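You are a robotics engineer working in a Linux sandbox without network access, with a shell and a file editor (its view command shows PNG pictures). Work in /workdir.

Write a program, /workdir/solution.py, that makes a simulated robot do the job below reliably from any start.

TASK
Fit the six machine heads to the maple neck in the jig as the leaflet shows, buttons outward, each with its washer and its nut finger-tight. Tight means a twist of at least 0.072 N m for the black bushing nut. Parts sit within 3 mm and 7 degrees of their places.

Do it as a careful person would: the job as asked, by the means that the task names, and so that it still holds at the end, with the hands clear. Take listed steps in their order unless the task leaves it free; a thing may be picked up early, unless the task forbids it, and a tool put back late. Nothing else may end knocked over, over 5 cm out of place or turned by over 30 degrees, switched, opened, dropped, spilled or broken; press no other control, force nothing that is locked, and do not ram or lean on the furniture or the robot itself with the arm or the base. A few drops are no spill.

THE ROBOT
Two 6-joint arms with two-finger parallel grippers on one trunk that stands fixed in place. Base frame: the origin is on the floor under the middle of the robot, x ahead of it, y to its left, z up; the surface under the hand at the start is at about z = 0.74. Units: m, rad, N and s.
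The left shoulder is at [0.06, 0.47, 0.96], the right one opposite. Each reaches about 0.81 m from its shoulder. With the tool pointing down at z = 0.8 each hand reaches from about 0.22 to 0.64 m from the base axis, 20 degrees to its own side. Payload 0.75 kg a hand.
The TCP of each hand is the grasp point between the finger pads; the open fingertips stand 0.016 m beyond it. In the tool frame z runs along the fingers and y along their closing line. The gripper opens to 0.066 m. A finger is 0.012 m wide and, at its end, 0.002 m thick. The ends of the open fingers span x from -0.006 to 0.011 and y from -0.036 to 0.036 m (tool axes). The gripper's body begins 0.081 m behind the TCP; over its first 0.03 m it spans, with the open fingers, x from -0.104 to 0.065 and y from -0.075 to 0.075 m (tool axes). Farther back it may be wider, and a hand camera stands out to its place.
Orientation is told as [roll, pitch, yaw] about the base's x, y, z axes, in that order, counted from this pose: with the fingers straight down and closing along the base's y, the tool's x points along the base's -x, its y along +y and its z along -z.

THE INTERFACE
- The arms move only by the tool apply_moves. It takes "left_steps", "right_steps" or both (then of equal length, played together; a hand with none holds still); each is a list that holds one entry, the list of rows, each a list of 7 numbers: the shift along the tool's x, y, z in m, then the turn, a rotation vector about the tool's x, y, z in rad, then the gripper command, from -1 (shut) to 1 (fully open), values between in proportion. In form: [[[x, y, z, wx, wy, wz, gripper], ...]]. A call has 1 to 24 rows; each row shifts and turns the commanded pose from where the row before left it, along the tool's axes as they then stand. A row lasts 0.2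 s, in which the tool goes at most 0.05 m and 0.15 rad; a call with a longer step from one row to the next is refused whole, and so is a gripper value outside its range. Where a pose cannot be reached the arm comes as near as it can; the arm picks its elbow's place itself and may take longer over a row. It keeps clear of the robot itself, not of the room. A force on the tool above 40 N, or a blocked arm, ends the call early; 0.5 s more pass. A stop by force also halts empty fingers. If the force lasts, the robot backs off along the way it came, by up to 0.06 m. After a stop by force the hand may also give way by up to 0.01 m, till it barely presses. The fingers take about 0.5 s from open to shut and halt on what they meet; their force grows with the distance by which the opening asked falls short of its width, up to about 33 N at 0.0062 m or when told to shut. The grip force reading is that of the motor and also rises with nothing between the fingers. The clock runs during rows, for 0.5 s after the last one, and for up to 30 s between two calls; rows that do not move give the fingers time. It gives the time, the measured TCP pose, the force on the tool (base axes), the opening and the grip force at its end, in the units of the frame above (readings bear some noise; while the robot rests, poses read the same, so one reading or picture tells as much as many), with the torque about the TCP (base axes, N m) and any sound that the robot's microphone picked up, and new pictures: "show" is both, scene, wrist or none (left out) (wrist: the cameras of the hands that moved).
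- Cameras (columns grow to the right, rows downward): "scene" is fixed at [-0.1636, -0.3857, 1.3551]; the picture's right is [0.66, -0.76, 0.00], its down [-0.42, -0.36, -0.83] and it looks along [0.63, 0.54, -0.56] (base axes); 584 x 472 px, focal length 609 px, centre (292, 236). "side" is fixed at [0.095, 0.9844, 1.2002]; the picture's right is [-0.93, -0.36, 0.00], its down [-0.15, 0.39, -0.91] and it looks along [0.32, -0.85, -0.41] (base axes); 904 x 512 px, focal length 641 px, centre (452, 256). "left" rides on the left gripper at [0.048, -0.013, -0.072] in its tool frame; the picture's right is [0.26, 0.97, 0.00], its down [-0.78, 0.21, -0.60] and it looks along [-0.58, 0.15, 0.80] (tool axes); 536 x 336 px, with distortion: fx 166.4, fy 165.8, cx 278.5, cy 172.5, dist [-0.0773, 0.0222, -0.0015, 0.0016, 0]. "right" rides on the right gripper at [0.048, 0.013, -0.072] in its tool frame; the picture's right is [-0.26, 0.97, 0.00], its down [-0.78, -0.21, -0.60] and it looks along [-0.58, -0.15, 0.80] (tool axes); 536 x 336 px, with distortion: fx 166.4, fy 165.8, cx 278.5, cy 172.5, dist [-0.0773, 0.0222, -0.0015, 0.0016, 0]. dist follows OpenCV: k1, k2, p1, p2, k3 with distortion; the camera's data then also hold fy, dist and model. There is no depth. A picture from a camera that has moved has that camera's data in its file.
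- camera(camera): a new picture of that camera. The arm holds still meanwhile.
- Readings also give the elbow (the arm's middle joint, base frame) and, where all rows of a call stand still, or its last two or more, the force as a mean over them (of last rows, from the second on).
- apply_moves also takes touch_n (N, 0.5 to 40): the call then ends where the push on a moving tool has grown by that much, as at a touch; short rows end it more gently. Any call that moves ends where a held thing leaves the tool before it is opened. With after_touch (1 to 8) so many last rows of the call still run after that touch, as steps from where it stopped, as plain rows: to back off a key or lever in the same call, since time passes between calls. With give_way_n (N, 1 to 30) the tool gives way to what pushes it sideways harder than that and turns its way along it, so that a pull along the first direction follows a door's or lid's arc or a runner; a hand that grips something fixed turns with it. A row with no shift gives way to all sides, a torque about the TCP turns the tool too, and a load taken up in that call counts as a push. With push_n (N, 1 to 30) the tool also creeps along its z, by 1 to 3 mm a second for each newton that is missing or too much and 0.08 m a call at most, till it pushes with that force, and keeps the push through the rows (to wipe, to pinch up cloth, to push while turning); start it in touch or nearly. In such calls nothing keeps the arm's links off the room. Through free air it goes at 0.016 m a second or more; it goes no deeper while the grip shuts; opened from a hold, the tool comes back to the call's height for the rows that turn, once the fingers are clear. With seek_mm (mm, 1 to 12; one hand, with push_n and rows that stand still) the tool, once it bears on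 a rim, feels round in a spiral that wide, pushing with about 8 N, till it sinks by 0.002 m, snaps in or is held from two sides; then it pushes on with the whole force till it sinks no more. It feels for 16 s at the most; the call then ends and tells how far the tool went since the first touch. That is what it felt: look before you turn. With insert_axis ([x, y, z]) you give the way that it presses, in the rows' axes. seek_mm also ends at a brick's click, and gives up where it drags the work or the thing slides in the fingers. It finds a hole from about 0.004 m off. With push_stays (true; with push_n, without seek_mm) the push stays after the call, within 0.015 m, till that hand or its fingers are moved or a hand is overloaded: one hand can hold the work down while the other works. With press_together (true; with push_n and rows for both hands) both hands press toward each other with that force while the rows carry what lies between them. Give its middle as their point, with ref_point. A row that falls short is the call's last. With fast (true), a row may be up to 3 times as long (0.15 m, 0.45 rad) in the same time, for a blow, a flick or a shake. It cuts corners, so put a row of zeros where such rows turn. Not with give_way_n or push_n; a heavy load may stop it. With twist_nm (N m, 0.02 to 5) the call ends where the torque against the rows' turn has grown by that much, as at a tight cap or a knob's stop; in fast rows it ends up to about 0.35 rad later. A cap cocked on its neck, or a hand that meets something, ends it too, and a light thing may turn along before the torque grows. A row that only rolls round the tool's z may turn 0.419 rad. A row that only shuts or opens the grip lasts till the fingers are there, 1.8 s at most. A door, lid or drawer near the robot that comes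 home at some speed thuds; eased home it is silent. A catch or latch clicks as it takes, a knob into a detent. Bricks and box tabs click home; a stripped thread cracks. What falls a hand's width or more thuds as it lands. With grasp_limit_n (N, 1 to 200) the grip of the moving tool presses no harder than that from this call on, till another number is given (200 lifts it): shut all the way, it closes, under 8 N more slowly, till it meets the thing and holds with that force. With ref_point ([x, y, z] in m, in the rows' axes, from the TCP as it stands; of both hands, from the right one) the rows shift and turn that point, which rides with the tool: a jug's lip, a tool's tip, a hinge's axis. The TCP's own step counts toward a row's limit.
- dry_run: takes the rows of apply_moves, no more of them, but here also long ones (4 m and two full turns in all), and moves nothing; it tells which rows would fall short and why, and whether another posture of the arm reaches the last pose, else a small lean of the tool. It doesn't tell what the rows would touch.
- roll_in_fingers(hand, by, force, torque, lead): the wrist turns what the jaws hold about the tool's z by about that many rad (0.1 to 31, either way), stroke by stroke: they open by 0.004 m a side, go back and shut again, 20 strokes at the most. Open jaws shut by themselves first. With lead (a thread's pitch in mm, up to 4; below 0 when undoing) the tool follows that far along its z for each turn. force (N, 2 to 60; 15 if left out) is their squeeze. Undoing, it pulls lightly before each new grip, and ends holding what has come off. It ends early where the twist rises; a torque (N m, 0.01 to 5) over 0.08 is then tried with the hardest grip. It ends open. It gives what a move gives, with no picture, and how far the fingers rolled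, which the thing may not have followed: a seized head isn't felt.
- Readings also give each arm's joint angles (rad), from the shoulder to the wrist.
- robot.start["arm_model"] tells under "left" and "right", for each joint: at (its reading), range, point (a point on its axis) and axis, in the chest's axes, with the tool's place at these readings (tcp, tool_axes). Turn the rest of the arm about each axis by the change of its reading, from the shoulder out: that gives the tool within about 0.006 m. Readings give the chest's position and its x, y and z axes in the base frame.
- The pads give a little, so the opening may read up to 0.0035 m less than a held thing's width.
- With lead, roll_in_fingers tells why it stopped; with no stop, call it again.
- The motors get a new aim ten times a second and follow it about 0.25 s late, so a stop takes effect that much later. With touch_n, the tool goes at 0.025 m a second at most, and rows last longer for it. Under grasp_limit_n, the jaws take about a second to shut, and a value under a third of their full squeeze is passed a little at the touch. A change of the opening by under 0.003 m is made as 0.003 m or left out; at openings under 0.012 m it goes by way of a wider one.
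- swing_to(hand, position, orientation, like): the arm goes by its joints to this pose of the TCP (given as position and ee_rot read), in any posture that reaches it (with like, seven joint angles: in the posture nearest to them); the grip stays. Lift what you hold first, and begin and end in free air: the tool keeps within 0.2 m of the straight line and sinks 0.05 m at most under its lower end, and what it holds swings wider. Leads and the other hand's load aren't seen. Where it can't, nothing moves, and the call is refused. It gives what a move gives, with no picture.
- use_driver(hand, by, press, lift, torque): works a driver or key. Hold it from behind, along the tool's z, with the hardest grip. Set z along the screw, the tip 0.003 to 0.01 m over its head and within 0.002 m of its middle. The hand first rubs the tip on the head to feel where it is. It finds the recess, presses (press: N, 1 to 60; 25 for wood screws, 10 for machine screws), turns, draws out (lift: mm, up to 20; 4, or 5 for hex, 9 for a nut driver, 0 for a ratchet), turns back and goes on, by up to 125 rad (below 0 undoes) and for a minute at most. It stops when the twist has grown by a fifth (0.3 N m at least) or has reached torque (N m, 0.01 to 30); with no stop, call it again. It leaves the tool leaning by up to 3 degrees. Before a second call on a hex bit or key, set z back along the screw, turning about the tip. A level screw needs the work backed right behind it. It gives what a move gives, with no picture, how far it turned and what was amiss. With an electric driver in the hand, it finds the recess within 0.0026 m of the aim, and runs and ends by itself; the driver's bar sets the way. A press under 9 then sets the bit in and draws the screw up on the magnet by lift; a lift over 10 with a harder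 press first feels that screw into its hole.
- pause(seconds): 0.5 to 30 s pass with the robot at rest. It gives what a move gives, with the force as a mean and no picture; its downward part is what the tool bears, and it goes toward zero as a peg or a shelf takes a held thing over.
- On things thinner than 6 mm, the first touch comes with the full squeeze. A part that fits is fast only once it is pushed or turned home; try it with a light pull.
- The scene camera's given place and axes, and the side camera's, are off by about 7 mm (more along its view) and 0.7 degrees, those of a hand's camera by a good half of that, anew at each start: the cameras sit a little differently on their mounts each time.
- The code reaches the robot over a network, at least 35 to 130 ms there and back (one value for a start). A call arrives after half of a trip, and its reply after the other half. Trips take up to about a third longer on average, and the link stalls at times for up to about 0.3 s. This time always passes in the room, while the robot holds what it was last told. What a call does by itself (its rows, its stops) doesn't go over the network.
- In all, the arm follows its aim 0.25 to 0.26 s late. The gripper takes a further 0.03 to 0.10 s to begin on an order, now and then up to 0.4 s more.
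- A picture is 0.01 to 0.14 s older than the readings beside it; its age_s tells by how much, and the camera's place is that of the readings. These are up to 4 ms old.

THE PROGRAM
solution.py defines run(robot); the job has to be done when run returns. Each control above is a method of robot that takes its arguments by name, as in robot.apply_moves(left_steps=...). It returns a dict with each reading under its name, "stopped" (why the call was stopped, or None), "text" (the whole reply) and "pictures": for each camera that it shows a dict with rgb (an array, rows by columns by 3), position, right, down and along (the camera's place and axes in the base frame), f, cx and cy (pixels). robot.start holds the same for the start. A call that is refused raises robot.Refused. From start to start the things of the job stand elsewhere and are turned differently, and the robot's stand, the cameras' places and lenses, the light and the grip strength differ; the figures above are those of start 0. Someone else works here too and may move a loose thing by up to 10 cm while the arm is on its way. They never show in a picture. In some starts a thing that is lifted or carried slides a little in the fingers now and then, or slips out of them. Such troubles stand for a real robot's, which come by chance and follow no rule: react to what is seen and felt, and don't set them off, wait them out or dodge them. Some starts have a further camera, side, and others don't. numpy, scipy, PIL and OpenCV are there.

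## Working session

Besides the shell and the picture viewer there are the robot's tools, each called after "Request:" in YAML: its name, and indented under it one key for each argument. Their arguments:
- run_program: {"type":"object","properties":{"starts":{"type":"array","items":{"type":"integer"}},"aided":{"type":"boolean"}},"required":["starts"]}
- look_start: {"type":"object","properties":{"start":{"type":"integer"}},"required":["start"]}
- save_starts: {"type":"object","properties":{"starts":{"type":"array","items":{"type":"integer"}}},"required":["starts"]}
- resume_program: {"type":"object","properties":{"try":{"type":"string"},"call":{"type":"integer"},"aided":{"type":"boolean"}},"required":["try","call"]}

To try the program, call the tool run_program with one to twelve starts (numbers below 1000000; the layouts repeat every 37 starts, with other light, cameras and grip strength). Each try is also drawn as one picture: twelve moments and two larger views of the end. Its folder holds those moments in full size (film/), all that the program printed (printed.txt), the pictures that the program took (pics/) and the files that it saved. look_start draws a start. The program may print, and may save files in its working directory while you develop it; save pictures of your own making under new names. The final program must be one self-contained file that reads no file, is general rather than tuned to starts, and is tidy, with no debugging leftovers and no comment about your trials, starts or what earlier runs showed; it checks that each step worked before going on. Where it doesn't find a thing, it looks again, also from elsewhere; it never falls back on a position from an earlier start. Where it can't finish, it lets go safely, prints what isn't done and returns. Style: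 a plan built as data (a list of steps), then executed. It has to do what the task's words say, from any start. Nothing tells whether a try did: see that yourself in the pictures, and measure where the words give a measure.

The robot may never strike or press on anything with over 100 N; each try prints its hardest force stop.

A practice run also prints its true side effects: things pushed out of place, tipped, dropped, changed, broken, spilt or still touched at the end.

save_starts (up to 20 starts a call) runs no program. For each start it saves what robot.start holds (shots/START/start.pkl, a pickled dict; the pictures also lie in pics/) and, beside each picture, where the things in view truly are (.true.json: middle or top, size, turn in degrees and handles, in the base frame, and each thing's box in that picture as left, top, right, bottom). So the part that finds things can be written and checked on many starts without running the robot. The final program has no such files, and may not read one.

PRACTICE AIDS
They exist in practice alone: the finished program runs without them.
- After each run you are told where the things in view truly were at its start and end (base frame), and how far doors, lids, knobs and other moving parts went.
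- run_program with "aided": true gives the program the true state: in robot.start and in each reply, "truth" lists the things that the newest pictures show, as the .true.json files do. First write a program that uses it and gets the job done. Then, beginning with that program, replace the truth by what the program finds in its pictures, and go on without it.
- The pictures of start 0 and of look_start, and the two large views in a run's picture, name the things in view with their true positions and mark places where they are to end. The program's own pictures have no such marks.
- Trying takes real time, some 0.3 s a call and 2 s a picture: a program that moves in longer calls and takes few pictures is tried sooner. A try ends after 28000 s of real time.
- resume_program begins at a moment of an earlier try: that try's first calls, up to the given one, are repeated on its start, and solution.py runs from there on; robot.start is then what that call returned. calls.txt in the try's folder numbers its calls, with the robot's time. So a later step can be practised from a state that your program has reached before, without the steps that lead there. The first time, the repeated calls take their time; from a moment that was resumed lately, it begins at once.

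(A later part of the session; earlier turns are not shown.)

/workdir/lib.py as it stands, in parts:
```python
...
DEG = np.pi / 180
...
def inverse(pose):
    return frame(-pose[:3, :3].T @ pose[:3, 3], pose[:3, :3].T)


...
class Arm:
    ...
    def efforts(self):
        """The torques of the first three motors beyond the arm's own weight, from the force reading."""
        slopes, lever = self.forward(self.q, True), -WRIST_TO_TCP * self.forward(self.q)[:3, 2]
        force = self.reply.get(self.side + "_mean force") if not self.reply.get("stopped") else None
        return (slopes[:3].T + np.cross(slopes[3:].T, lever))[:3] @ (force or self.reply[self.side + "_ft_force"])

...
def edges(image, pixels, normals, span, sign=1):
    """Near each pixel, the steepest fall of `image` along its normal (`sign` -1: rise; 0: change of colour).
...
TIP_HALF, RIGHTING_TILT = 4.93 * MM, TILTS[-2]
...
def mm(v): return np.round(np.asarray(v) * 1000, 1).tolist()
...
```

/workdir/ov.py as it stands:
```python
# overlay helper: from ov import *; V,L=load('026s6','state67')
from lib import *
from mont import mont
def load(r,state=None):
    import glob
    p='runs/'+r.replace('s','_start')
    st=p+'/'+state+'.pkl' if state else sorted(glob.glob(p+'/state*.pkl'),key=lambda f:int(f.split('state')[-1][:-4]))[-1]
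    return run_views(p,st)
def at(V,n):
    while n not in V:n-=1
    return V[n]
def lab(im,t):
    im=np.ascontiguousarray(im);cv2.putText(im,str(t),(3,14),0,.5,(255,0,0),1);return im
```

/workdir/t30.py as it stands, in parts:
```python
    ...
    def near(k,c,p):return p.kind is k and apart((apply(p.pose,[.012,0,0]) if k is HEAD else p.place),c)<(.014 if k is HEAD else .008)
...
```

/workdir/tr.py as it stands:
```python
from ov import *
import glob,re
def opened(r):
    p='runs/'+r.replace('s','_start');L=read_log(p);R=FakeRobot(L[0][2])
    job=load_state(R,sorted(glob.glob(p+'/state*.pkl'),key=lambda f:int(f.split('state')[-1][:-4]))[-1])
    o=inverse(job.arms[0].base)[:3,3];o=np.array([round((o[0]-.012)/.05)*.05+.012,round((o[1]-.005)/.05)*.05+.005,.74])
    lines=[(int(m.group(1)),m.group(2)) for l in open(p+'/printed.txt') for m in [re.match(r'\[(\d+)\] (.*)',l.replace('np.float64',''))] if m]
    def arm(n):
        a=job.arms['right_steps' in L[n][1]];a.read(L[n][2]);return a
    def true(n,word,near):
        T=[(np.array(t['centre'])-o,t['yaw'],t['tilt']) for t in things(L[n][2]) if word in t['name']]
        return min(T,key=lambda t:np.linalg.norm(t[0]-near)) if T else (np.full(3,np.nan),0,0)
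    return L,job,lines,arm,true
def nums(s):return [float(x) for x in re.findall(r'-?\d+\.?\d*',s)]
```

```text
truly, at the end (base frame, m): maple guitar neck middle [0.508, 0.359, 0.77], turned -76.0 degrees; black machine head middle [0.322, 0.546, 0.763], turned 11.0 degrees; steel washer middle [0.321, 0.256, 0.741], turned 96.0 degrees; black machine head middle [0.381, 0.319, 0.763], turned 177.0 degrees; steel washer middle [0.342, 0.131, 0.741], turned 39.0 degrees; black machine head middle [0.285, 0.222, 0.763], turned 78.0 degrees; steel washer middle [0.381, 0.128, 0.741], turned 101.0 degrees; black machine head middle [0.387, 0.448, 0.763], turned -171.0 degrees; steel washer middle [0.266, 0.067, 0.741], turned 106.0 degrees; black machine head middle [0.357, -0.051, 0.763], turned -131.0 degrees; steel washer middle [0.279, 0.029, 0.741], turned 112.0 degrees; black machine head middle [0.349, 0.01, 0.75], turned 40.0 degrees; steel washer middle [0.338, -0.147, 0.741], turned 52.0 degrees; black bushing nut middle [0.326, 0.299, 0.743], turned 96.0 degrees; black bushing nut middle [0.337, 0.429, 0.743], turned -171.0 degrees; black bushing nut middle [0.393, 0.26, 0.743], turned 172.0 degrees
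ft 0.0
[621] == trial 23 1680 real 2182
[621] carry washer 1.5 left 36 75 0 [-143.2, 250.6, 0.0] [-143.2, 250.6, 0.0]
[623]   hover [0.0, -0.4, -0.0] 0.99 1.0 ([-147.5, 257.2, 0.5], 90.0, 0)
[629]   touch [0.5, 0.2, 0.8] [ 0.2 -4.2 -0.5]
[629]   near [0.1, 0.3, 0.0] 1.0
[630]   gripped 15.6 [5.4, 0.5, 0.6] [5.3, 0.9, 0.5]
[631]   in hand [1.5, 0.1, 0.0] [ 0.  0. -0.] 0.98 15.6 [-141.9, 250.4, 21.0] ([-146.5, 256.2, 21.5], 96.0, 0)
[633] TRIAL 12 0 36 0.0 ok [15.6, 15.6, 15.6] left 0.0
cpu 391
                                                                                                                                                                                                                                                                                                                                                                                                                                                                                                                                                                                                                                                                                                                                                                                                                                                                                                                                                                                                                                                                                                                                                                                                                                                                                                                                                                                                                                                                                                                                                                                                                                                                                                                                                                                                                                                                                                                                                                              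                                                                                                  .

start 18: the program ran to its end; ended at 1789 s after 645 calls; force stops 2, the hardest at 40 N; side effects: none; picture: runs/029_start18/film.png
truly, at the start (base frame, m): maple guitar neck middle [0.589, 0.158, 0.753], turned -86.0 degrees; black machine head middle [0.368, 0.47, 0.763], turned -123.0 degrees; steel washer middle [0.319, 0.138, 0.741], turned 64.0 degrees; black machine head middle [0.303, 0.557, 0.763], turned 151.0 degrees; steel washer middle [0.296, 0.054, 0.749], turned 91.0 degrees; black machine head middle [0.299, 0.436, 0.763], turned 92.0 degrees; steel washer middle [0.383, -0.049, 0.741], turned 79.0 degrees; black machine head middle [0.365, 0.292, 0.763], turned 177.0 degrees; steel washer middle [0.375, 0.089, 0.741], turned 90.0 degrees; black machine head middle [0.279, 0.309, 0.763], turned -121.0 degrees; steel washer middle [0.335, -0.036, 0.741], turned 86.0 degrees; black machine head middle [0.374, 0.215, 0.763], turned 159.0 degrees; steel washer middle [0.416, -0.163, 0.741], turned 113.0 degrees; black bushing nut middle [0.398, 0.046, 0.743], turned 37.0 degrees; black bushing nut middle [0.342, -0.121, 0.743], turned 57.0 degrees; black bushing nut middle [0.33, 0.184, 0.743], turned -171.0 degrees
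truly, at the end (base frame, m): maple guitar neck middle [0.512, 0.31, 0.77], turned -76.0 degrees; black machine head middle [0.368, 0.47, 0.763], turned -123.0 degrees; steel washer middle [0.322, 0.138, 0.741], turned 67.0 degrees; black machine head middle [0.303, 0.557, 0.763], turned 151.0 degrees; steel washer middle [0.297, 0.054, 0.749], turned 97.0 degrees; black machine head middle [0.299, 0.436, 0.763], turned 92.0 degrees; steel washer middle [0.382, -0.05, 0.741], turned 90.0 degrees; black machine head middle [0.368, 0.069, 0.748], turned 99.0 degrees; steel washer middle [0.403, 0.081, 0.741], turned -77.0 degrees; black machine head middle [0.279, 0.309, 0.763], turned -121.0 degrees; steel washer middle [0.335, -0.036, 0.741], turned 86.0 degrees; black machine head middle [0.385, 0.123, 0.766], turned 86.0 degrees; steel washer middle [0.416, -0.18, 0.741], turned 144.0 degrees; black bushing nut middle [0.398, 0.046, 0.743], turned 37.0 degrees; black bushing nut middle [0.324, 0.066, 0.743], turned 100.0 degrees; black bushing nut middle [0.33, 0.184, 0.743], turned -171.0 degrees
 == trial 23 1752 real 2441
[627] carry washer 2.1 right 30 165 0 [-45.1, -134.1, -0.1] [-45.1, -134.1, -0.1]
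[631]   hover [-0.1, 0.2, -0.0] 0.99 1.0 ([-48.1, -129.8, 0.6], 149.0, 0)
[636]   touch [0.1, -0.4, 0.6] [-0.1 -5.  -2.4]
[636]   near [0.0, -0.1, -0.0] 1.0
[637]   gripped 15.6 [5.1, -0.2, 0.6] [5.0, 0.2, 0.8]
[638]   in hand [0.9, -0.1, 0.0] [ 0. -0. -0.] 0.93 15.6 [-46.0, -134.5, 19.5] ([-48.1, -130.8, 19.6], 144.0, 1)
[640] TRIAL 12 0 30 0.0 ok [15.6, 15.6, 15.6] right 0.1
cpu 449
                                                                                                                                                                                                                                                                                                                                                                                                                                                                                                                                                                                                                                                                                                                                                                                                                                                                                                                                                                                                                                                                                                                                                                                                                                                                                                                                                                                                                                                                                                                                                                                                                                                                                                                                                                                                                                                                                                                                                                                                                                                                                .

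start 19: the program ran to its end; ended at 1243 s after 567 calls; force stops 0; side effects: none; picture: runs/029_start19/film.png
truly, at the start (base frame, m): maple guitar neck middle [0.642, 0.138, 0.753], turned -92.0 degrees; black machine head middle [0.449, 0.368, 0.763], turned 160.0 degrees; steel washer middle [0.431, 0.117, 0.741], turned 83.0 degrees; black machine head middle [0.339, 0.336, 0.763], turned 23.0 degrees; steel washer middle [0.333, 0.019, 0.741], turned 91.0 degrees; black machine head middle [0.439, 0.55, 0.763], turned -142.0 degrees; steel washer middle [0.391, -0.063, 0.741], turned 104.0 degrees; black machine head middle [0.39, 0.168, 0.763], turned 114.0 degrees; steel washer middle [0.426, -0.164, 0.741], turned 87.0 degrees; black machine head middle [0.33, 0.552, 0.763], turned 63.0 degrees; steel washer middle [0.333, -0.123, 0.741], turned 99.0 degrees; black machine head middle [0.42, 0.028, 0.763], turned -26.0 degrees; steel washer middle [0.354, -0.209, 0.741], turned 110.0 degrees; black bushing nut middle [0.403, 0.303, 0.743], turned 23.0 degrees; black bushing nut middle [0.394, -0.102, 0.743], turned -103.0 degrees; black bushing nut middle [0.355, 0.213, 0.743], turned -119.0 degrees
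truly, at the end (base frame, m): maple guitar neck middle [0.55, 0.256, 0.77], turned -78.0 degrees; black machine head middle [0.449, 0.368, 0.763], turned 160.0 degrees; steel washer middle [0.441, 0.132, 0.741], turned 83.0 degrees; black machine head middle [0.339, 0.336, 0.763], turned 23.0 degrees; steel washer middle [0.332, 0.015, 0.741], turned 112.0 degrees; black machine head middle [0.439, 0.55, 0.763], turned -142.0 degrees; steel washer middle [0.391, -0.063, 0.741], turned 83.0 degrees; black machine head middle [0.39, 0.168, 0.763], turned 114.0 degrees; steel washer middle [0.419, -0.177, 0.741], turned 113.0 degrees; black machine head middle [0.33, 0.552, 0.763], turned 63.0 degrees; steel washer middle [0.321, -0.129, 0.741], turned 105.0 degrees; black machine head middle [0.373, 0.012, 0.751], turned -142.0 degrees; steel washer middle [0.354, -0.209, 0.741], turned 111.0 degrees; black bushing nut middle [0.403, 0.303, 0.743], turned 23.0 degrees; black bushing nut middle [0.394, -0.102, 0.743], turned -103.0 degrees; black bushing nut middle [0.355, 0.213, 0.743], turned -119.0 degrees
sher 2.1 right 36 60 0 [-76.2, 227.3, 0.0] [-76.2, 227.3, 0.0]
[552]   hover [-1.0, -1.1, -0.0] 0.92 1.0 ([-76.8, 239.2, 1.6], 84.0, 0)
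[557]   touch [0.2, 0.1, -0.3] [-0.2 -6.  -3.7]
[558]   touch [0.0, 0.0, -0.3] [ 0.1 -6.3 -2.1]
[558]   near [-0.3, -0.7, -0.1] 0.94
[559]   gripped 15.6 [5.4, -0.0, -0.7] [5.7, 4.3, -0.7]
[560]   in hand [0.2, 0.1, 0.0] [ 0.  0. -0.] 0.95 15.6 [-75.2, 223.0, 16.3] ([-73.8, 237.2, 17.6], 83.0, 0)
[562] TRIAL 12 0 36 0.0 ok [15.6, 15.6, 15.6] right 0.0
cpu 119
                                                                                                                                                                                                                                                                                                                                                                                                                                                                                                                                                                                                                                                                                                                                                                                                                                                                                                                                                                                                                                                                                                                                                                                                                                                                                                                                                                                                                                                                                                                                                                                                                                                                                                                                                                                                                                                                                                                                                                                                                                                                                .

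start 20: the program ran to its end; ended at 1510 s after 637 calls; force stops 0; side effects: none; picture: runs/029_start20/film.png
truly, at the start (base frame, m): maple guitar neck middle [0.534, 0.248, 0.753], turned -87.0 degrees; black machine head middle [0.262, 0.639, 0.763], turned 104.0 degrees; steel washer middle [0.221, 0.241, 0.741], turned 69.0 degrees; black machine head middle [0.265, 0.484, 0.763], turned 85.0 degrees; steel washer middle [0.305, 0.02, 0.741], turned 101.0 degrees; black machine head middle [0.318, 0.432, 0.763], turned 90.0 degrees; steel washer middle [0.333, 0.072, 0.741], turned 65.0 degrees; black machine head middle [0.279, 0.282, 0.763], turned -75.0 degrees; steel washer middle [0.345, 0.116, 0.741], turned 86.0 degrees; black machine head middle [0.351, 0.59, 0.763], turned 109.0 degrees; steel washer middle [0.282, -0.043, 0.741], turned 81.0 degrees; black machine head middle [0.309, 0.183, 0.763], turned 61.0 degrees; steel washer middle [0.238, -0.095, 0.745], turned 101.0 degrees; black bushing nut middle [0.301, 0.118, 0.743], turned -127.0 degrees; black bushing nut middle [0.344, 0.308, 0.743], turned 51.0 degrees; black bushing nut middle [0.323, 0.233, 0.743], turned 10.0 degrees
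truly, at the end (base frame, m): maple guitar neck middle [0.458, 0.359, 0.77], turned -76.0 degrees; black machine head middle [0.262, 0.639, 0.763], turned 104.0 degrees; steel washer middle [0.221, 0.241, 0.741], turned 69.0 degrees; black machine head middle [0.265, 0.484, 0.763], turned 85.0 degrees; steel washer middle [0.31, 0.016, 0.741], turned 121.0 degrees; black machine head middle [0.294, -0.124, 0.763], turned -119.0 degrees; steel washer middle [0.335, 0.07, 0.741], turned 62.0 degrees; black machine head middle [0.279, 0.282, 0.763], turned -75.0 degrees; steel washer middle [0.343, 0.113, 0.741], turned 67.0 degrees; black machine head middle [0.351, 0.59, 0.763], turned 109.0 degrees; steel washer middle [0.285, -0.043, 0.741], turned 51.0 degrees; black machine head middle [0.29, 0.153, 0.763], turned 149.0 degrees; steel washer middle [0.209, -0.107, 0.741], turned 94.0 degrees; black bushing nut middle [0.301, 0.118, 0.743], turned -127.0 degrees; black bushing nut middle [0.344, 0.308, 0.743], turned 51.0 degrees; black bushing nut middle [0.323, 0.233, 0.743], turned 10.0 degrees
)
[628]   touch [0.8, 0.1, 0.3] [-0.7 -5.  -1.9]
[628]   near [0.3, 0.2, -0.0] 0.89
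[629]   gripped 0.0 [4.6, -0.2, 0.5] [3.9, -0.5, 0.8]
[634] looked round [-192.8, -111.6, -0.0] [0, 0, 0] [('head', [-131.2, -121.7, 0.5], np.float64(0.98), ''), ('nut', [-101.3, -90.3, -0.4], np.float64(1.0), ''), ('sher', [-126.4, -47.5, -0.5], np.float64(1.0), ''), ('sher', [-202.8, -111.5, -0.6], np.float64(1.0), '')]
[634] TRIAL 12 0 36 0.0 miss [] right 0.1
trial 23: the fingers missed the washer
cpu 257
                                                                                                                                                                                                                                                                                                                                                                                                                                                                                                                                                                                                                                                                                                                                                                                                                                                                                                                                                                                                                                                                                                                                                                                                                                                                                                                                                                                                                                                                                                                                                                                                                                                                                                                                                                                                                                                                                                                                                                                                                                                                  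              .

start 25: the program ran to its end; ended at 1410 s after 622 calls; force stops 0; side effects: none; picture: runs/029_start25/film.png
truly, at the start (base frame, m): maple guitar neck middle [0.684, 0.216, 0.753], turned -91.0 degrees; black machine head middle [0.38, 0.325, 0.763], turned -18.0 degrees; steel washer middle [0.469, 0.055, 0.741], turned 58.0 degrees; black machine head middle [0.394, 0.44, 0.763], turned 89.0 degrees; steel washer middle [0.452, 0.16, 0.741], turned 117.0 degrees; black machine head middle [0.45, 0.574, 0.763], turned 159.0 degrees; steel washer middle [0.412, 0.067, 0.741], turned 90.0 degrees; black machine head middle [0.449, 0.478, 0.763], turned 3.0 degrees; steel washer middle [0.369, 0.091, 0.741], turned 90.0 degrees; black machine head middle [0.446, 0.308, 0.763], turned -77.0 degrees; steel washer middle [0.479, -0.008, 0.741], turned 110.0 degrees; black machine head middle [0.412, 0.393, 0.763], turned -87.0 degrees; steel washer middle [0.383, -0.067, 0.741], turned 81.0 degrees; black bushing nut middle [0.447, -0.098, 0.743], turned 16.0 degrees; black bushing nut middle [0.499, 0.267, 0.743], turned 96.0 degrees; black bushing nut middle [0.486, -0.135, 0.743], turned -38.0 degrees
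truly, at the end (base frame, m): maple guitar neck middle [0.601, 0.36, 0.77], turned -77.0 degrees; black machine head middle [0.38, 0.325, 0.763], turned -18.0 degrees; steel washer middle [0.469, 0.047, 0.741], turned 60.0 degrees; black machine head middle [0.394, 0.44, 0.763], turned 89.0 degrees; steel washer middle [0.454, 0.158, 0.741], turned 136.0 degrees; black machine head middle [0.45, 0.574, 0.763], turned 159.0 degrees; steel washer middle [0.41, 0.067, 0.741], turned 68.0 degrees; black machine head middle [0.417, -0.144, 0.763], turned 95.0 degrees; steel washer middle [0.367, 0.095, 0.741], turned 106.0 degrees; black machine head middle [0.446, 0.308, 0.763], turned -77.0 degrees; steel washer middle [0.481, -0.006, 0.741], turned 114.0 degrees; black machine head middle [0.412, 0.393, 0.763], turned -87.0 degrees; steel washer middle [0.385, -0.064, 0.741], turned 68.0 degrees; black bushing nut middle [0.447, -0.098, 0.743], turned 16.0 degrees; black bushing nut middle [0.499, 0.267, 0.743], turned 96.0 degrees; black bushing nut middle [0.486, -0.135, 0.743], turned -38.0 degrees
603] == trial 23 1366 real 1657
[603] carry washer 4.7 right 6 180 0 [-178.4, -71.8, -0.2] [-178.4, -71.8, -0.2]
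[608]   hover [-1.5, -0.7, -0.0] 0.96 1.0 ([-181.0, -71.2, 0.3], 67.0, 0)
[613]   touch [0.2, 0.5, 0.8] [-0.  -5.4 -1.7]
[613]   near [0.3, 0.0, -0.0] 0.91
[614]   gripped 15.9 [2.2, 0.4, 1.1] [2.3, 1.7, 1.3]
[615]   in hand [-0.0, 0.1, -0.0] [ 0.  2. -0.] 0.87 15.9 [-181.6, -73.2, 19.6] ([-183.0, -72.1, 20.3], 68.0, 0)
[617] TRIAL 12 0 6 0.0 ok [15.9, 15.9, 15.9] right 0.1
cpu 156
                                                                                                                                                                                                                                                                                                                                                                                                                                                                                                                                                                                                                                                                                                                                                                                                                                                                                                                                                                                                                                                                                                                                                                                                                                                                                                                                                                                                                                                                                                                                                                                                                                                                                                                                                                                                                                                                                                                                                                                                                                                                                .
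```

```bash
cd /workdir && cp exp.py exp029.py && cat > t88.py <<'EOF'
import re,glob,collections
T=[]
for p in sorted(glob.glob('runs/029_start*')):
    for l in open(p+'/printed.txt'):
        m=re.match(r'\[(\d+)\] TRIAL (\d+) (\d) (\d+) ([\d.]+) (\w+) (\[.*\]) (\w+)',l)
        if m:T.append((p[14:],int(m[1]),int(m[2]),int(m[3]),int(m[4]),float(m[5]),m[6],m[7],m[8][0]))
for name,key in (('force,relax',lambda t:t[2:4]),('tilt',lambda t:t[4]),('start',lambda t:t[0]),('floor',lambda t:t[5])):
    print(name,'; '.join(f"{k}: "+' '.join(f'{o}{n}' for o,n in sorted(collections.Counter(t[6] for t in T if key(t)==k).items())) for k in sorted(set(map(key,T)))))
print([t[:5]+t[6:] for t in T if t[6]!='ok'])
EOF
python3 t88.py; grep -h -v "^\[" runs/029_start*/printed.txt | grep ": " | sed 's/^trial [0-9]*/trial/; s/[0-9.-]\+//g' | cut -c1-110 | sort | uniq -c | sort -rn
```

```text
force,relax (5, 0): miss32 ok16; (5, 1): miss7 ok39 slip2; (8, 0): miss8 ok39 slip1; (8, 1): miss5 ok40 slip3; (12, 0): miss5 ok41 slip1; (12, 1): miss2 ok41 slip5
tilt 0: miss9 ok33; 6: miss1 ok5; 12: miss8 ok54 slip3; 18: miss4 ok20; 24: miss9 ok40 slip2; 30: miss17 ok38 slip6; 36: miss11 ok26 slip1
start 13: miss5 ok18 slip1; 14: miss2 ok21 slip1; 15: miss5 ok18 slip1; 16: miss7 ok14 slip3; 18: miss7 ok16 slip1; 19: miss1 ok22 slip1; 20: miss3 ok21; 25: miss6 ok17 slip1; 5: miss8 ok15; 6: miss4 ok20; 7: miss4 ok19 slip1; 8: miss7 ok15 slip2
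floor 0.0: miss59 ok213 slip12; 8.0: ok3
[('13', 72, 5, 0, 24, 'miss', '[]', 'l'), ('13', 94, 8, 1, 36, 'miss', '[]', 'l'), ('13', 135, 5, 1, 36, 'miss', '[]', 'r'), ('13', 162, 12, 1, 12, 'slip', '[15.7]', 'l'), ('13', 233, 5, 1, 12, 'miss', '[]', 'l'), ('13', 534, 5, 0, 36, 'miss', '[]', 'l'), ('14', 119, 5, 1, 30, 'miss', '[]', 'r'), ('14', 404, 8, 1, 24, 'slip', '[15.8]', 'r'), ('14', 526, 5, 0, 30, 'miss', '[]', 'r'), ('15', 76, 5, 0, 12, 'miss', '[]', 'l'), ('15', 274, 8, 0, 12, 'slip', '[15.7]', 'r'), ('15', 305, 5, 0, 30, 'miss', '[]', 'r'), ('15', 402, 5, 0, 12, 'miss', '[]', 'l'), ('15', 603, 5, 0, 24, 'miss', '[]', 'l'), ('15', 645, 12, 0, 36, 'miss', '[]', 'r'), ('16', 70, 5, 0, 0, 'miss', '[]', 'l'), ('16', 129, 8, 0, 30, 'miss', '[]', 'l'), ('16', 141, 12, 1, 30, 'slip', '[15.6]', 'l'), ('16', 203, 8, 1, 30, 'slip', '[15.9]', 'r'), ('16', 233, 5, 1, 30, 'slip', '[15.9]', 'l'), ('16', 283, 5, 0, 36, 'miss', '[]', 'l'), ('16', 403, 8, 0, 30, 'miss', '[]', 'l'), ('16', 432, 5, 0, 30, 'miss', '[]', 'l'), ('16', 547, 8, 0, 0, 'miss', '[]', 'l'), ('16', 578, 5, 0, 6, 'miss', '[]', 'l'), ('18', 70, 5, 0, 30, 'miss', '[]', 'l'), ('18', 99, 12, 0, 30, 'miss', '[]', 'r'), ('18', 123, 5, 1, 36, 'miss', '[]', 'r'), ('18', 285, 5, 0, 30, 'miss', '[]', 'r'), ('18', 429, 12, 1, 30, 'slip', '[15.6]', 'r'), ('18', 447, 5, 0, 24, 'miss', '[]', 'l'), ('18', 566, 5, 1, 30, 'miss', '[]', 'r'), ('18', 612, 5, 0, 0, 'miss', '[]', 'r'), ('19', 382, 12, 1, 12, 'slip', '[15.8]', 'r'), ('19', 401, 5, 0, 18, 'miss', '[]', 'r'), ('20', 220, 8, 1, 24, 'miss', '[]', 'l'), ('20', 389, 8, 0, 36, 'miss', '[]', 'r'), ('20', 634, 12, 0, 36, 'miss', '[]', 'r'), ('25', 143, 5, 0, 36, 'miss', '[]', 'l'), ('25', 214, 12, 1, 18, 'miss', '[]', 'l'), ('25', 335, 5, 0, 18, 'miss', '[]', 'r'), ('25',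 394, 5, 1, 24, 'slip', '[15.9]', 'l'), ('25', 448, 5, 0, 0, 'miss', '[]', 'l'), ('25', 557, 8, 0, 12, 'miss', '[]', 'l'), ('25', 590, 5, 0, 30, 'miss', '[]', 'l'), ('5', 74, 5, 0, 24, 'miss', '[]', 'l'), ('5', 92, 8, 1, 24, 'miss', '[]', 'l'), ('5', 127, 5, 1, 12, 'miss', '[]', 'l'), ('5', 281, 8, 0, 24, 'miss', '[]', 'r'), ('5', 289, 12, 1, 12, 'miss', '[]', 'l'), ('5', 306, 5, 0, 0, 'miss', '[]', 'l'), ('5', 434, 5, 0, 36, 'miss', '[]', 'l'), ('5', 627, 8, 1, 36, 'miss', '[]', 'r'), ('6', 132, 5, 0, 12, 'miss', '[]', 'l'), ('6', 257, 12, 0, 30, 'miss', '[]', 'r'), ('6', 320, 5, 0, 0, 'miss', '[]', 'l'), ('6', 410, 5, 0, 0, 'miss', '[]', 'l'), ('7', 83, 5, 0, 30, 'miss', '[]', 'r'), ('7', 331, 5, 0, 30, 'miss', '[]', 'l'), ('7', 562, 5, 1, 30, 'miss', '[]', 'r'), ('7', 579, 8, 0, 0, 'miss', '[]', 'r'), ('7', 621, 8, 1, 36, 'slip', '[15.7]', 'l'), ('8', 69, 5, 0, 12, 'miss', '[]', 'r'), ('8', 93, 12, 0, 30, 'slip', '[15.7]', 'l'), ('8', 176, 8, 1, 30, 'miss', '[]', 'l'), ('8', 247, 5, 0, 18, 'miss', '[]', 'l'), ('8', 359, 5, 0, 24, 'miss', '[]', 'r'), ('8', 458, 8, 0, 30, 'miss', '[]', 'l'), ('8', 468, 12, 1, 30, 'slip', '[16.8]', 'l'), ('8', 487, 5, 0, 0, 'miss', '[]', 'r'), ('8', 521, 12, 0, 24, 'miss', '[]', 'l')]
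     53 trial: the fingers missed the washer
      8 trial: the left arm was stopped: stopped in row  (left hand): the held thing left the tool; the commanded pose
      5 trial: the right arm was stopped: stopped in row  (right hand): the held thing left the tool; the commanded po
      5 flatten: the fingers missed the machine head
      2 trial: the washer is not where it was
      2 trial: the right arm was stopped: stopped in row  (right hand): the force on the tool passed its limit at  N (
      2 make room round the jig: the nut is not where it was
      2 flatten: the machine head is not where it was
      1 trial: the left arm was stopped: stopped in row  (left hand): the force on the tool passed its limit at  N (th
      1 rest heel: the fingers missed the neck
      1 make room round the jig: the left hand does not reach [   ]
      1 flatten: the left arm was stopped: stopped in row  (left hand): the force on the tool passed its limit at  N (
```

```bash
cd /workdir && cat > t89.py <<'EOF'
from tr import *
import glob,collections
rows=[]
for p in sorted(glob.glob('runs/029_start*')):
    r='029s'+p[14:];L,job,lines,arm,true=opened(r);g=None
    for l in open(p+'/printed.txt'):
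        l=l.replace('np.float64','')
        m=re.match(r'\[(\d+)\] (.*)',l)
        if not m:continue
        n,t=int(m[1]),m[2]
        if t.startswith('carry'):g=None;near=None
        if t.startswith('  near'):near=(n,nums(t)[-1])
        if t.startswith('  gripped'):g=(n,nums(t))
        if t.startswith('TRIAL') and g and near:
            w=t.split();f,rel,tilt,out=int(w[1]),int(w[2]),int(w[3]),w[5]
            a=arm(near[0]);P0=a.pose;e0=a.efforts()
            k=near[0]+rel;P1=arm(k).pose
            a=arm(g[0]);P2=a.pose
            low=lambda P:P[2,3]-TIP_HALF*abs(P[2,0])
            rows.append(dict(r=r[4:],n=g[0],f=f,rel=rel,tilt=tilt,out=out,w=g[1][0],hx=g[1][1],hy=g[1][2],hz=g[1][3],low=mm([low(P0),low(P1),low(P2)]),roll=round(np.arcsin(P0[2,1])/DEG,1),q=near[1],side=a.side[0],shift=mm((inverse(P1)@P2)[:2,3]),ws=[mm(arm(j).width) for j in range(k+1,g[0]+1)]))
pickle.dump(rows,open('/tmp/rows.pkl','wb'))
EOF
python3 t89.py; python3 - <<'EOF'
import pickle,numpy as np,collections
R=pickle.load(open('/tmp/rows.pkl','rb'))
print(len(R),collections.Counter((r['f'],r['rel']) for r in R if r['out']=='miss' and r['w']>18))
for r in R:
    if r['out']!='ok' and r['w']<18:print(r['r'],r['n'],r['side'],r['f'],r['rel'],'t',r['tilt'],r['out'],r['ws'],'h',r['hx'],r['hy'],'low',r['low'],'roll',r['roll'],'q',r['q'],'sh',r['shift'])
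EOF
```

```text
284 Counter({(5, 0): 29, (8, 0): 3})
13 89 l 8 1 t 36 miss [12.9, 12.9] h 5.7 0.4 low [0.5, 0.5, 0.6] roll 0.0 q 0.81 sh [-0.6, 0.6]
13 130 r 5 1 t 36 miss [0.0, 0.0] h 5.2 0.0 low [0.5, 0.5, 0.5] roll -0.0 q 1.0 sh [0.1, -0.2]
13 161 l 12 1 t 12 slip [15.7] h 3.9 0.3 low [0.0, 0.0, 0.3] roll 0.1 q 0.89 sh [-0.3, 1.3]
13 229 l 5 1 t 12 miss [14.0, 14.0] h 4.7 2.3 low [0.1, 0.2, 0.1] roll -0.4 q 0.81 sh [-3.1, 1.0]
14 113 r 5 1 t 30 miss [1.0, 1.0] h 4.7 0.8 low [0.5, 0.5, 1.3] roll -0.3 q 1.0 sh [0.8, -0.7]
14 403 r 8 1 t 24 slip [15.8, 15.8] h 5.6 0.2 low [0.3, 0.3, 0.3] roll -0.3 q 0.98 sh [-0.1, -0.2]
15 273 r 8 0 t 12 slip [15.9, 15.7] h 4.2 -0.5 low [0.3, 0.3, 0.4] roll 0.1 q 1.0 sh [-0.2, -0.8]
15 638 r 12 0 t 36 miss [0.0] h 8.7 -0.6 low [5.5, 5.5, 4.9] roll -0.2 q 0.29 sh [1.6, -3.4]
16 127 l 8 0 t 30 miss [14.3, 13.0] h 5.0 0.3 low [0.8, 0.8, 0.8] roll 0.1 q 0.95 sh [0.2, 1.7]
16 140 l 12 1 t 30 slip [15.6] h 5.4 1.5 low [0.5, 0.5, 0.4] roll -0.4 q 0.98 sh [-0.2, -0.6]
16 202 r 8 1 t 30 slip [15.9, 15.9] h 5.4 1.6 low [0.4, 0.4, 0.4] roll 0.0 q 1.0 sh [-0.0, -2.1]
16 232 l 5 1 t 30 slip [15.9, 15.9] h 4.4 -0.8 low [0.7, 0.6, 0.7] roll 0.2 q 0.96 sh [0.2, 0.1]
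16 399 l 8 0 t 30 miss [12.2, 12.2] h 4.6 -0.4 low [0.6, 0.6, 0.7] roll 0.3 q 1.0 sh [0.5, -0.6]
18 94 r 12 0 t 30 miss [0.0] h 4.5 0.3 low [0.9, 0.9, 0.4] roll 0.1 q 0.97 sh [1.7, -1.7]
18 116 r 5 1 t 36 miss [0.0, 0.0] h 5.7 -0.1 low [0.4, 0.4, 0.9] roll 0.0 q 1.0 sh [-0.9, -1.5]
18 428 r 12 1 t 30 slip [15.6] h 4.4 -0.7 low [0.6, 0.5, 0.7] roll 0.0 q 0.97 sh [0.3, 0.6]
18 562 r 5 1 t 30 miss [0.0, 0.0] h 4.5 0.6 low [0.9, 0.9, 1.0] roll -0.1 q 1.0 sh [1.2, -0.3]
19 381 r 12 1 t 12 slip [15.8] h 3.4 0.3 low [-0.1, 0.1, 0.4] roll -0.1 q 0.94 sh [-0.4, 0.3]
20 384 r 8 0 t 36 miss [0.0, 0.0] h 4.2 -0.4 low [0.4, 0.4, 0.2] roll -0.1 q 0.93 sh [1.6, 2.2]
20 629 r 12 0 t 36 miss [0.0] h 4.6 -0.2 low [0.3, 0.3, 0.0] roll -0.0 q 0.89 sh [0.7, 0.3]
25 139 l 5 0 t 36 miss [0.3, 0.3] h 4.1 -1.4 low [0.2, 0.2, 0.0] roll -0.0 q 1.0 sh [1.7, 2.2]
25 210 l 12 1 t 18 miss [0.0] h 5.2 -2.4 low [0.2, 0.4, 0.3] roll 0.4 q 0.74 sh [-6.6, 5.8]
25 393 l 5 1 t 24 slip [15.9, 15.9] h 5.0 0.3 low [0.2, 0.4, 0.4] roll 0.1 q 0.92 sh [-0.1, 0.7]
5 85 l 8 1 t 24 miss [0.0, 0.0] h 4.0 -0.7 low [0.1, 0.1, 1.2] roll 0.2 q 0.91 sh [-0.0, 0.6]
5 119 l 5 1 t 12 miss [0.0, 0.0] h 4.8 -0.1 low [0.1, 0.3, 0.4] roll -0.0 q 0.92 sh [-1.8, -1.1]
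5 274 r 8 0 t 24 miss [12.8, 12.8] h 5.4 0.8 low [0.1, 0.1, 0.1] roll -0.4 q 0.66 sh [-0.2, 0.1]
5 621 r 8 1 t 36 miss [0.9, 0.9] h 5.4 -0.3 low [0.5, 0.5, 0.6] roll 0.0 q 0.96 sh [-0.3, 0.5]
6 255 r 12 0 t 30 miss [0.0] h 5.1 -0.4 low [0.3, 0.3, 0.3] roll 0.1 q 1.0 sh [1.6, -1.9]
7 555 r 5 1 t 30 miss [0.0, 0.0] h 6.3 0.8 low [0.5, 0.5, 1.4] roll -0.0 q 1.0 sh [-1.6, -0.9]
7 620 l 8 1 t 36 slip [15.7, 15.7] h 4.9 0.3 low [0.2, 0.4, 0.4] roll -0.1 q 0.98 sh [-0.1, 0.1]
8 92 l 12 0 t 30 slip [15.7] h 5.5 -0.3 low [0.2, 0.2, 0.3] roll 0.1 q 1.0 sh [0.3, 0.6]
8 168 l 8 1 t 30 miss [14.0, 13.5] h 4.1 -2.3 low [0.4, 0.5, 0.6] roll 0.3 q 1.0 sh [0.4, 0.1]
8 354 r 5 0 t 24 miss [0.0, 0.0] h 4.5 -0.9 low [0.5, 0.5, 0.5] roll 0.1 q 0.91 sh [-0.7, -4.1]
8 453 l 8 0 t 30 miss [0.0, 0.0] h 5.4 1.0 low [0.2, 0.2, 0.3] roll -0.1 q 0.98 sh [2.1, 0.4]
8 467 l 12 1 t 30 slip [16.8] h 4.6 -0.3 low [0.3, 0.4, 0.4] roll 0.1 q 0.69 sh [0.3, 0.2]
8 513 l 12 0 t 24 miss [12.7] h 4.2 0.6 low [0.1, 0.1, 0.5] roll -0.0 q 1.0 sh [1.6, 1.8]
```

```bash
cd /workdir && python3 - <<'EOF'
import pickle,numpy as np,collections
R=[r for r in pickle.load(open('/tmp/rows.pkl','rb')) if r['w']<18 and r['tilt']>=24 and r['low'][0]<3]
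def tab(name,f,edges):
    out=[]
    for a,b in zip(edges,edges[1:]):
        S=[r for r in R if a<=f(r)<b];out.append(f"{a}..{b}: {sum(r['out']!='ok' for r in S)}/{len(S)}")
    print(name,' | '.join(out))
tab('hx',lambda r:r['hx'],[0,3.8,4.3,4.7,5.1,5.5,6,9])
tab('|hy|',lambda r:abs(r['hy']),[0,.3,.6,1,1.5,9])
tab('|roll|',lambda r:abs(r['roll']),[0,.05,.15,.25,.35,9])
tab('shift x',lambda r:r['shift'][0],[-9,-1,-.3,.3,1,9])
tab('shift y',lambda r:abs(r['shift'][1]),[0,.4,1,2,9])
tab('force',lambda r:r['f'],[0,6,9,20])
tab('rel',lambda r:r['rel'],[0,1,2])
tab('low',lambda r:r['low'][1],[-3,0,.2,.4,.6,.8,3])
print(collections.Counter((r['side'],r['out']=='ok') for r in R))
for f in (5,8,12):print(f,sorted(r['w'] for r in R if r['f']==f and r['out']=='ok'))
EOF
cat t41.py | head -30
```

```text
hx 0..3.8: 0/2 | 3.8..4.3: 5/19 | 4.3..4.7: 8/25 | 4.7..5.1: 4/23 | 5.1..5.5: 7/34 | 5.5..6: 4/20 | 6..9: 1/10
|hy| 0..0.3: 4/26 | 0.3..0.6: 11/38 | 0.6..1: 9/28 | 1..1.5: 2/34 | 1.5..9: 3/7
|roll| 0..0.05: 10/31 | 0.05..0.15: 11/65 | 0.15..0.25: 2/19 | 0.25..0.35: 4/13 | 0.35..9: 2/5
shift x -9..-1: 1/1 | -1..-0.3: 3/19 | -0.3..0.3: 11/74 | 0.3..1: 7/32 | 1..9: 7/7
shift y 0..0.4: 9/42 | 0.4..1: 11/43 | 1..2: 5/35 | 2..9: 4/13
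force 0..6: 9/34 | 6..9: 12/56 | 9..20: 8/43
rel 0..1: 12/59 | 1..2: 17/74
low -3..0: 0/3 | 0..0.2: 3/10 | 0.2..0.4: 6/28 | 0.4..0.6: 15/49 | 0.6..0.8: 2/20 | 0.8..3: 3/23
Counter({('l', True): 62, ('r', True): 42, ('r', False): 15, ('l', False): 14})
5 [15.7, 15.7, 15.7, 15.8, 15.8, 15.8, 15.9, 15.9, 15.9, 15.9, 15.9, 15.9, 15.9, 15.9, 15.9, 15.9, 15.9, 16.0, 16.0, 16.0, 16.0, 16.0, 16.1, 16.1, 16.1]
8 [15.6, 15.6, 15.6, 15.6, 15.6, 15.6, 15.6, 15.6, 15.7, 15.7, 15.7, 15.7, 15.7, 15.7, 15.7, 15.7, 15.7, 15.7, 15.8, 15.8, 15.8, 15.8, 15.8, 15.8, 15.8, 15.8, 15.8, 15.9, 15.9, 15.9, 15.9, 15.9, 15.9, 15.9, 15.9, 15.9, 15.9, 15.9, 15.9, 16.0, 16.0, 16.0, 16.0, 16.0]
12 [15.4, 15.4, 15.5, 15.5, 15.5, 15.6, 15.6, 15.6, 15.6, 15.6, 15.6, 15.6, 15.6, 15.6, 15.6, 15.6, 15.6, 15.6, 15.6, 15.7, 15.7, 15.7, 15.7, 15.7, 15.7, 15.7, 15.7, 15.7, 15.7, 15.7, 15.7, 15.7, 15.8, 15.8, 15.8]
from ov import *
ims=[]
for a in sys.argv[1:]:
    r,ns=a.split(':');V,L=load(r)
    for n in map(int,ns.split(',')):
        v=at(V,n);im=draw(v,[],centre=apply(v.tips,[0,0,0.002]),half=45,scale=4)
        c=v.project(apply(v.tips,[0,0,0.002])).round().astype(int)
        for side in (-1,1):
            for p in v.project(apply(v.tips,finger_corners(v.width,side)[:4])):cv2.circle(im,tuple(np.round((p-c+45+.5)*4-.5).astype(int).tolist()),1,(0,255,0),-1)
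        ims.append(lab(im,f'{r}:{n}'))
mont(ims,'v/a.png',4,1)
```

```bash
cd /workdir && cat > t90.py <<'EOF'
import re,sys
# print the sections of the log whose header has one of the words
words=sys.argv[1].split(',');W=int(sys.argv[2])
for r in sys.argv[3:]:
    on=False;print('#####',r)
    for l in open('runs/'+r.replace('s','_start')+'/printed.txt'):
        l=l.rstrip().replace('np.float64','').replace(", '')",")").replace('machine head','head')
        if '] ==' in l:on=any(w in l for w in words)
        if 'looked round' in l:
            l=l[:l.index('[(')]+' '.join(x for x in re.findall(r"\('\w+', \[.*?\], \(.*?\)(?:, 'leans')?\)",l) if 'leans' in x) if '[(' in l else l
        if on and not any(w in l for w in (' touch ','swoop',' hover ',' near ')[:int(sys.argv[2])%10]):print(l[:W])
EOF
python3 t90.py "room,rest heel" 170 029s7 029s25 029s5 029s13| grep -v "carried\|touch" | cut -c1-170; for s in 6 8 14 15 16 18 19 20; do python3 t90.py "room,rest heel" 174 029s$s | grep "^#\|^[a-z]\|carry\|hook"; done
```

```text
##### 029s7
[38] == make room round the jig 141 real 242
[38] == rest heel 141 real 243
[41] neck [126.0, 60.0, 0.0] [126.9, 60.9, -0.3, -4.6, -6.2, 18.7] 1.0
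[41] hook 1.1 left 7 42 [157.6, 560.8, 16.0] [-30.6, 0.0, 0.0]
[46]    swoop 1 [2.5, -0.2, 9.3] [ 0.2 -0.6]
[50]   dragged [0.9, -0.9, 3.5] [ 0.4  2.2 -1.1]
[53] neck [127.0, 60.0, 0.0] [127.2, 60.4, -0.4, -4.1, -7.1, 68.4] 1.0
[53] hold 2.09 0.52 0 18
[55] hover [2.4, -0.0, -0.3, 0.3, -0.2, -3.9] 0.97
[59] gripped 54.5 [0.9, -0.7, 1.1]
[68] neck [104.2, 122.3, 4.5] [100.1, 123.8, 3.7, 46.3, 10.6, 239.8] 1.0
##### 029s25
[39] == make room round the jig 150 real 204
[39] hook 0.5 left -45 30 [55.1, 92.7, 3.5] [16.0, 27.7, 0.0]
[44]    swoop 0 [1.6, -0.8, 6.9] [-0.2  0.7]
[49]   dragged [-1.8, 0.0, 0.5] [-0.1  2.7 -0.2]
[53] looked round [71.1, 120.4, -0.0] [0, 0, 0] 
[53] carry nut 4.7 left 30 338 -30 [70.8, 118.4, -0.5] [-100.0, -45.0, 0.0]
[54]   hover [-0.3, 0.1, -0.0] 0.96 1.0 ([-59.5, 260.9, 2.3], 96.0, 0)
[61]   near [-0.2, 0.1, -0.0] 0.93
[68]   near [-0.0, -0.1, -0.0] 0.98
[75]   near [0.1, 0.0, -0.0] 0.91
[76]   gripped 13.5 [4.3, 0.4, 0.4] [4.6, -2.6, 0.8]
[78]   in hand [-1.6, 0.0, -0.1] [ 0.  1. -0.] 1.0 13.5 [-100.8, -44.4, 18.0] ([-117.5, -103.2, 2.3], 16.0, 0)
[85] == rest heel 245 real 315
[87] neck [120.0, -30.0, 0.0] [120.5, -28.7, -0.4, -4.1, -3.5, -6.0] 1.0
[87] hold 0.59 0.52 0 9
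[90] hover [2.7, -0.3, 0.5, 1.5, -0.1, -3.7] 0.97
[94] gripped 0.0 [7.8, -0.7, 16.3]
rest heel: the fingers missed the neck
[99] neck [119.9, -27.9, 0.0] [119.3, -28.8, -0.2, -5.2, -4.0, -95.1] 1.0
[99] hook 1.0 left -8 36 [206.7, 468.9, 16.0] [-79.7, 0.0, 0.0]
[104]    swoop 1 [2.0, 0.1, 8.4] [-0.5 -0. ]
[110]   dragged [2.0, -0.2, 5.1] [-0.1  1.2 -1.8]
[113] neck [119.0, -32.0, 0.0] [118.8, -31.3, -0.5, -4.3, -4.8, 45.5] 1.0
[113] hold 0.51 0.52 0 9
[115] hover [2.1, -0.1, 0.7, 1.4, -0.2, -3.4] 0.96
[119] gripped 52.8 [0.0, -1.0, -2.0]
[128] neck [96.2, 122.3, 4.5] [93.0, 122.4, 3.5, 46.8, 12.2, 228.6] 1.0
##### 029s5
[40] == make room round the jig 150 real 252
[40] == rest heel 150 real 252
[43] neck [120.0, -18.0, 0.0] [119.9, -15.9, -0.0, -4.6, -4.8, -14.3] 1.0
[43] hold 0.17 0.52 0 0
[46] hover [0.6, -0.2, 1.2, 1.3, -0.2, -0.8] 0.96
[50] gripped 52.5 [0.0, -0.8, -0.9]
[60] neck [108.2, 122.3, 4.5] [101.5, 124.6, 7.1, 30.0, 103.9, 245.3] 0.99
##### 029s13
[38] == make room round the jig 144 real 260
[38] == rest heel 144 real 267
[41] neck [142.0, 64.0, 0.0] [143.4, 63.8, -0.5, -1.6, -8.5, 32.9] 1.0
[41] hold 0.14 0.44 0 0
[42] hover [0.4, 0.2, -0.1, 1.3, -0.2, -2.4] 0.94
[46] gripped 50.0 [-0.2, 0.6, -2.1]
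[56] neck [113.2, 126.6, 4.5] [111.0, 127.3, 3.9, 48.1, 18.9, 261.3] 0.93
##### 029s6
[39] carry nut 4.9 left 24 338 -15 [-70.1, 56.2, -0.2] [-130.0, 15.0, 0.0]
##### 029s8
##### 029s14
##### 029s15
[38] carry nut 3.5 right 6 345 82 [76.3, 39.4, -0.1] [-100.0, 150.0, 0.0]
make room round the jig: the nut is not where it was
##### 029s16
##### 029s18
##### 029s19
[38] carry nut 6.0 left 12 0 -52 [51.9, 236.3, -0.6] [-130.0, 135.0, 0.0]
make room round the jig: the nut is not where it was
[44] carry nut 5.7 left 30 352 -23 [82.3, 166.4, -0.2] [-130.0, 75.0, 0.0]
make room round the jig: the left hand does not reach [0.1 0.2 0. ]
[48] carry nut 6.2 left 36 0 -15 [81.7, 166.8, -0.2] [-100.0, 60.0, 0.0]
##### 029s20
```

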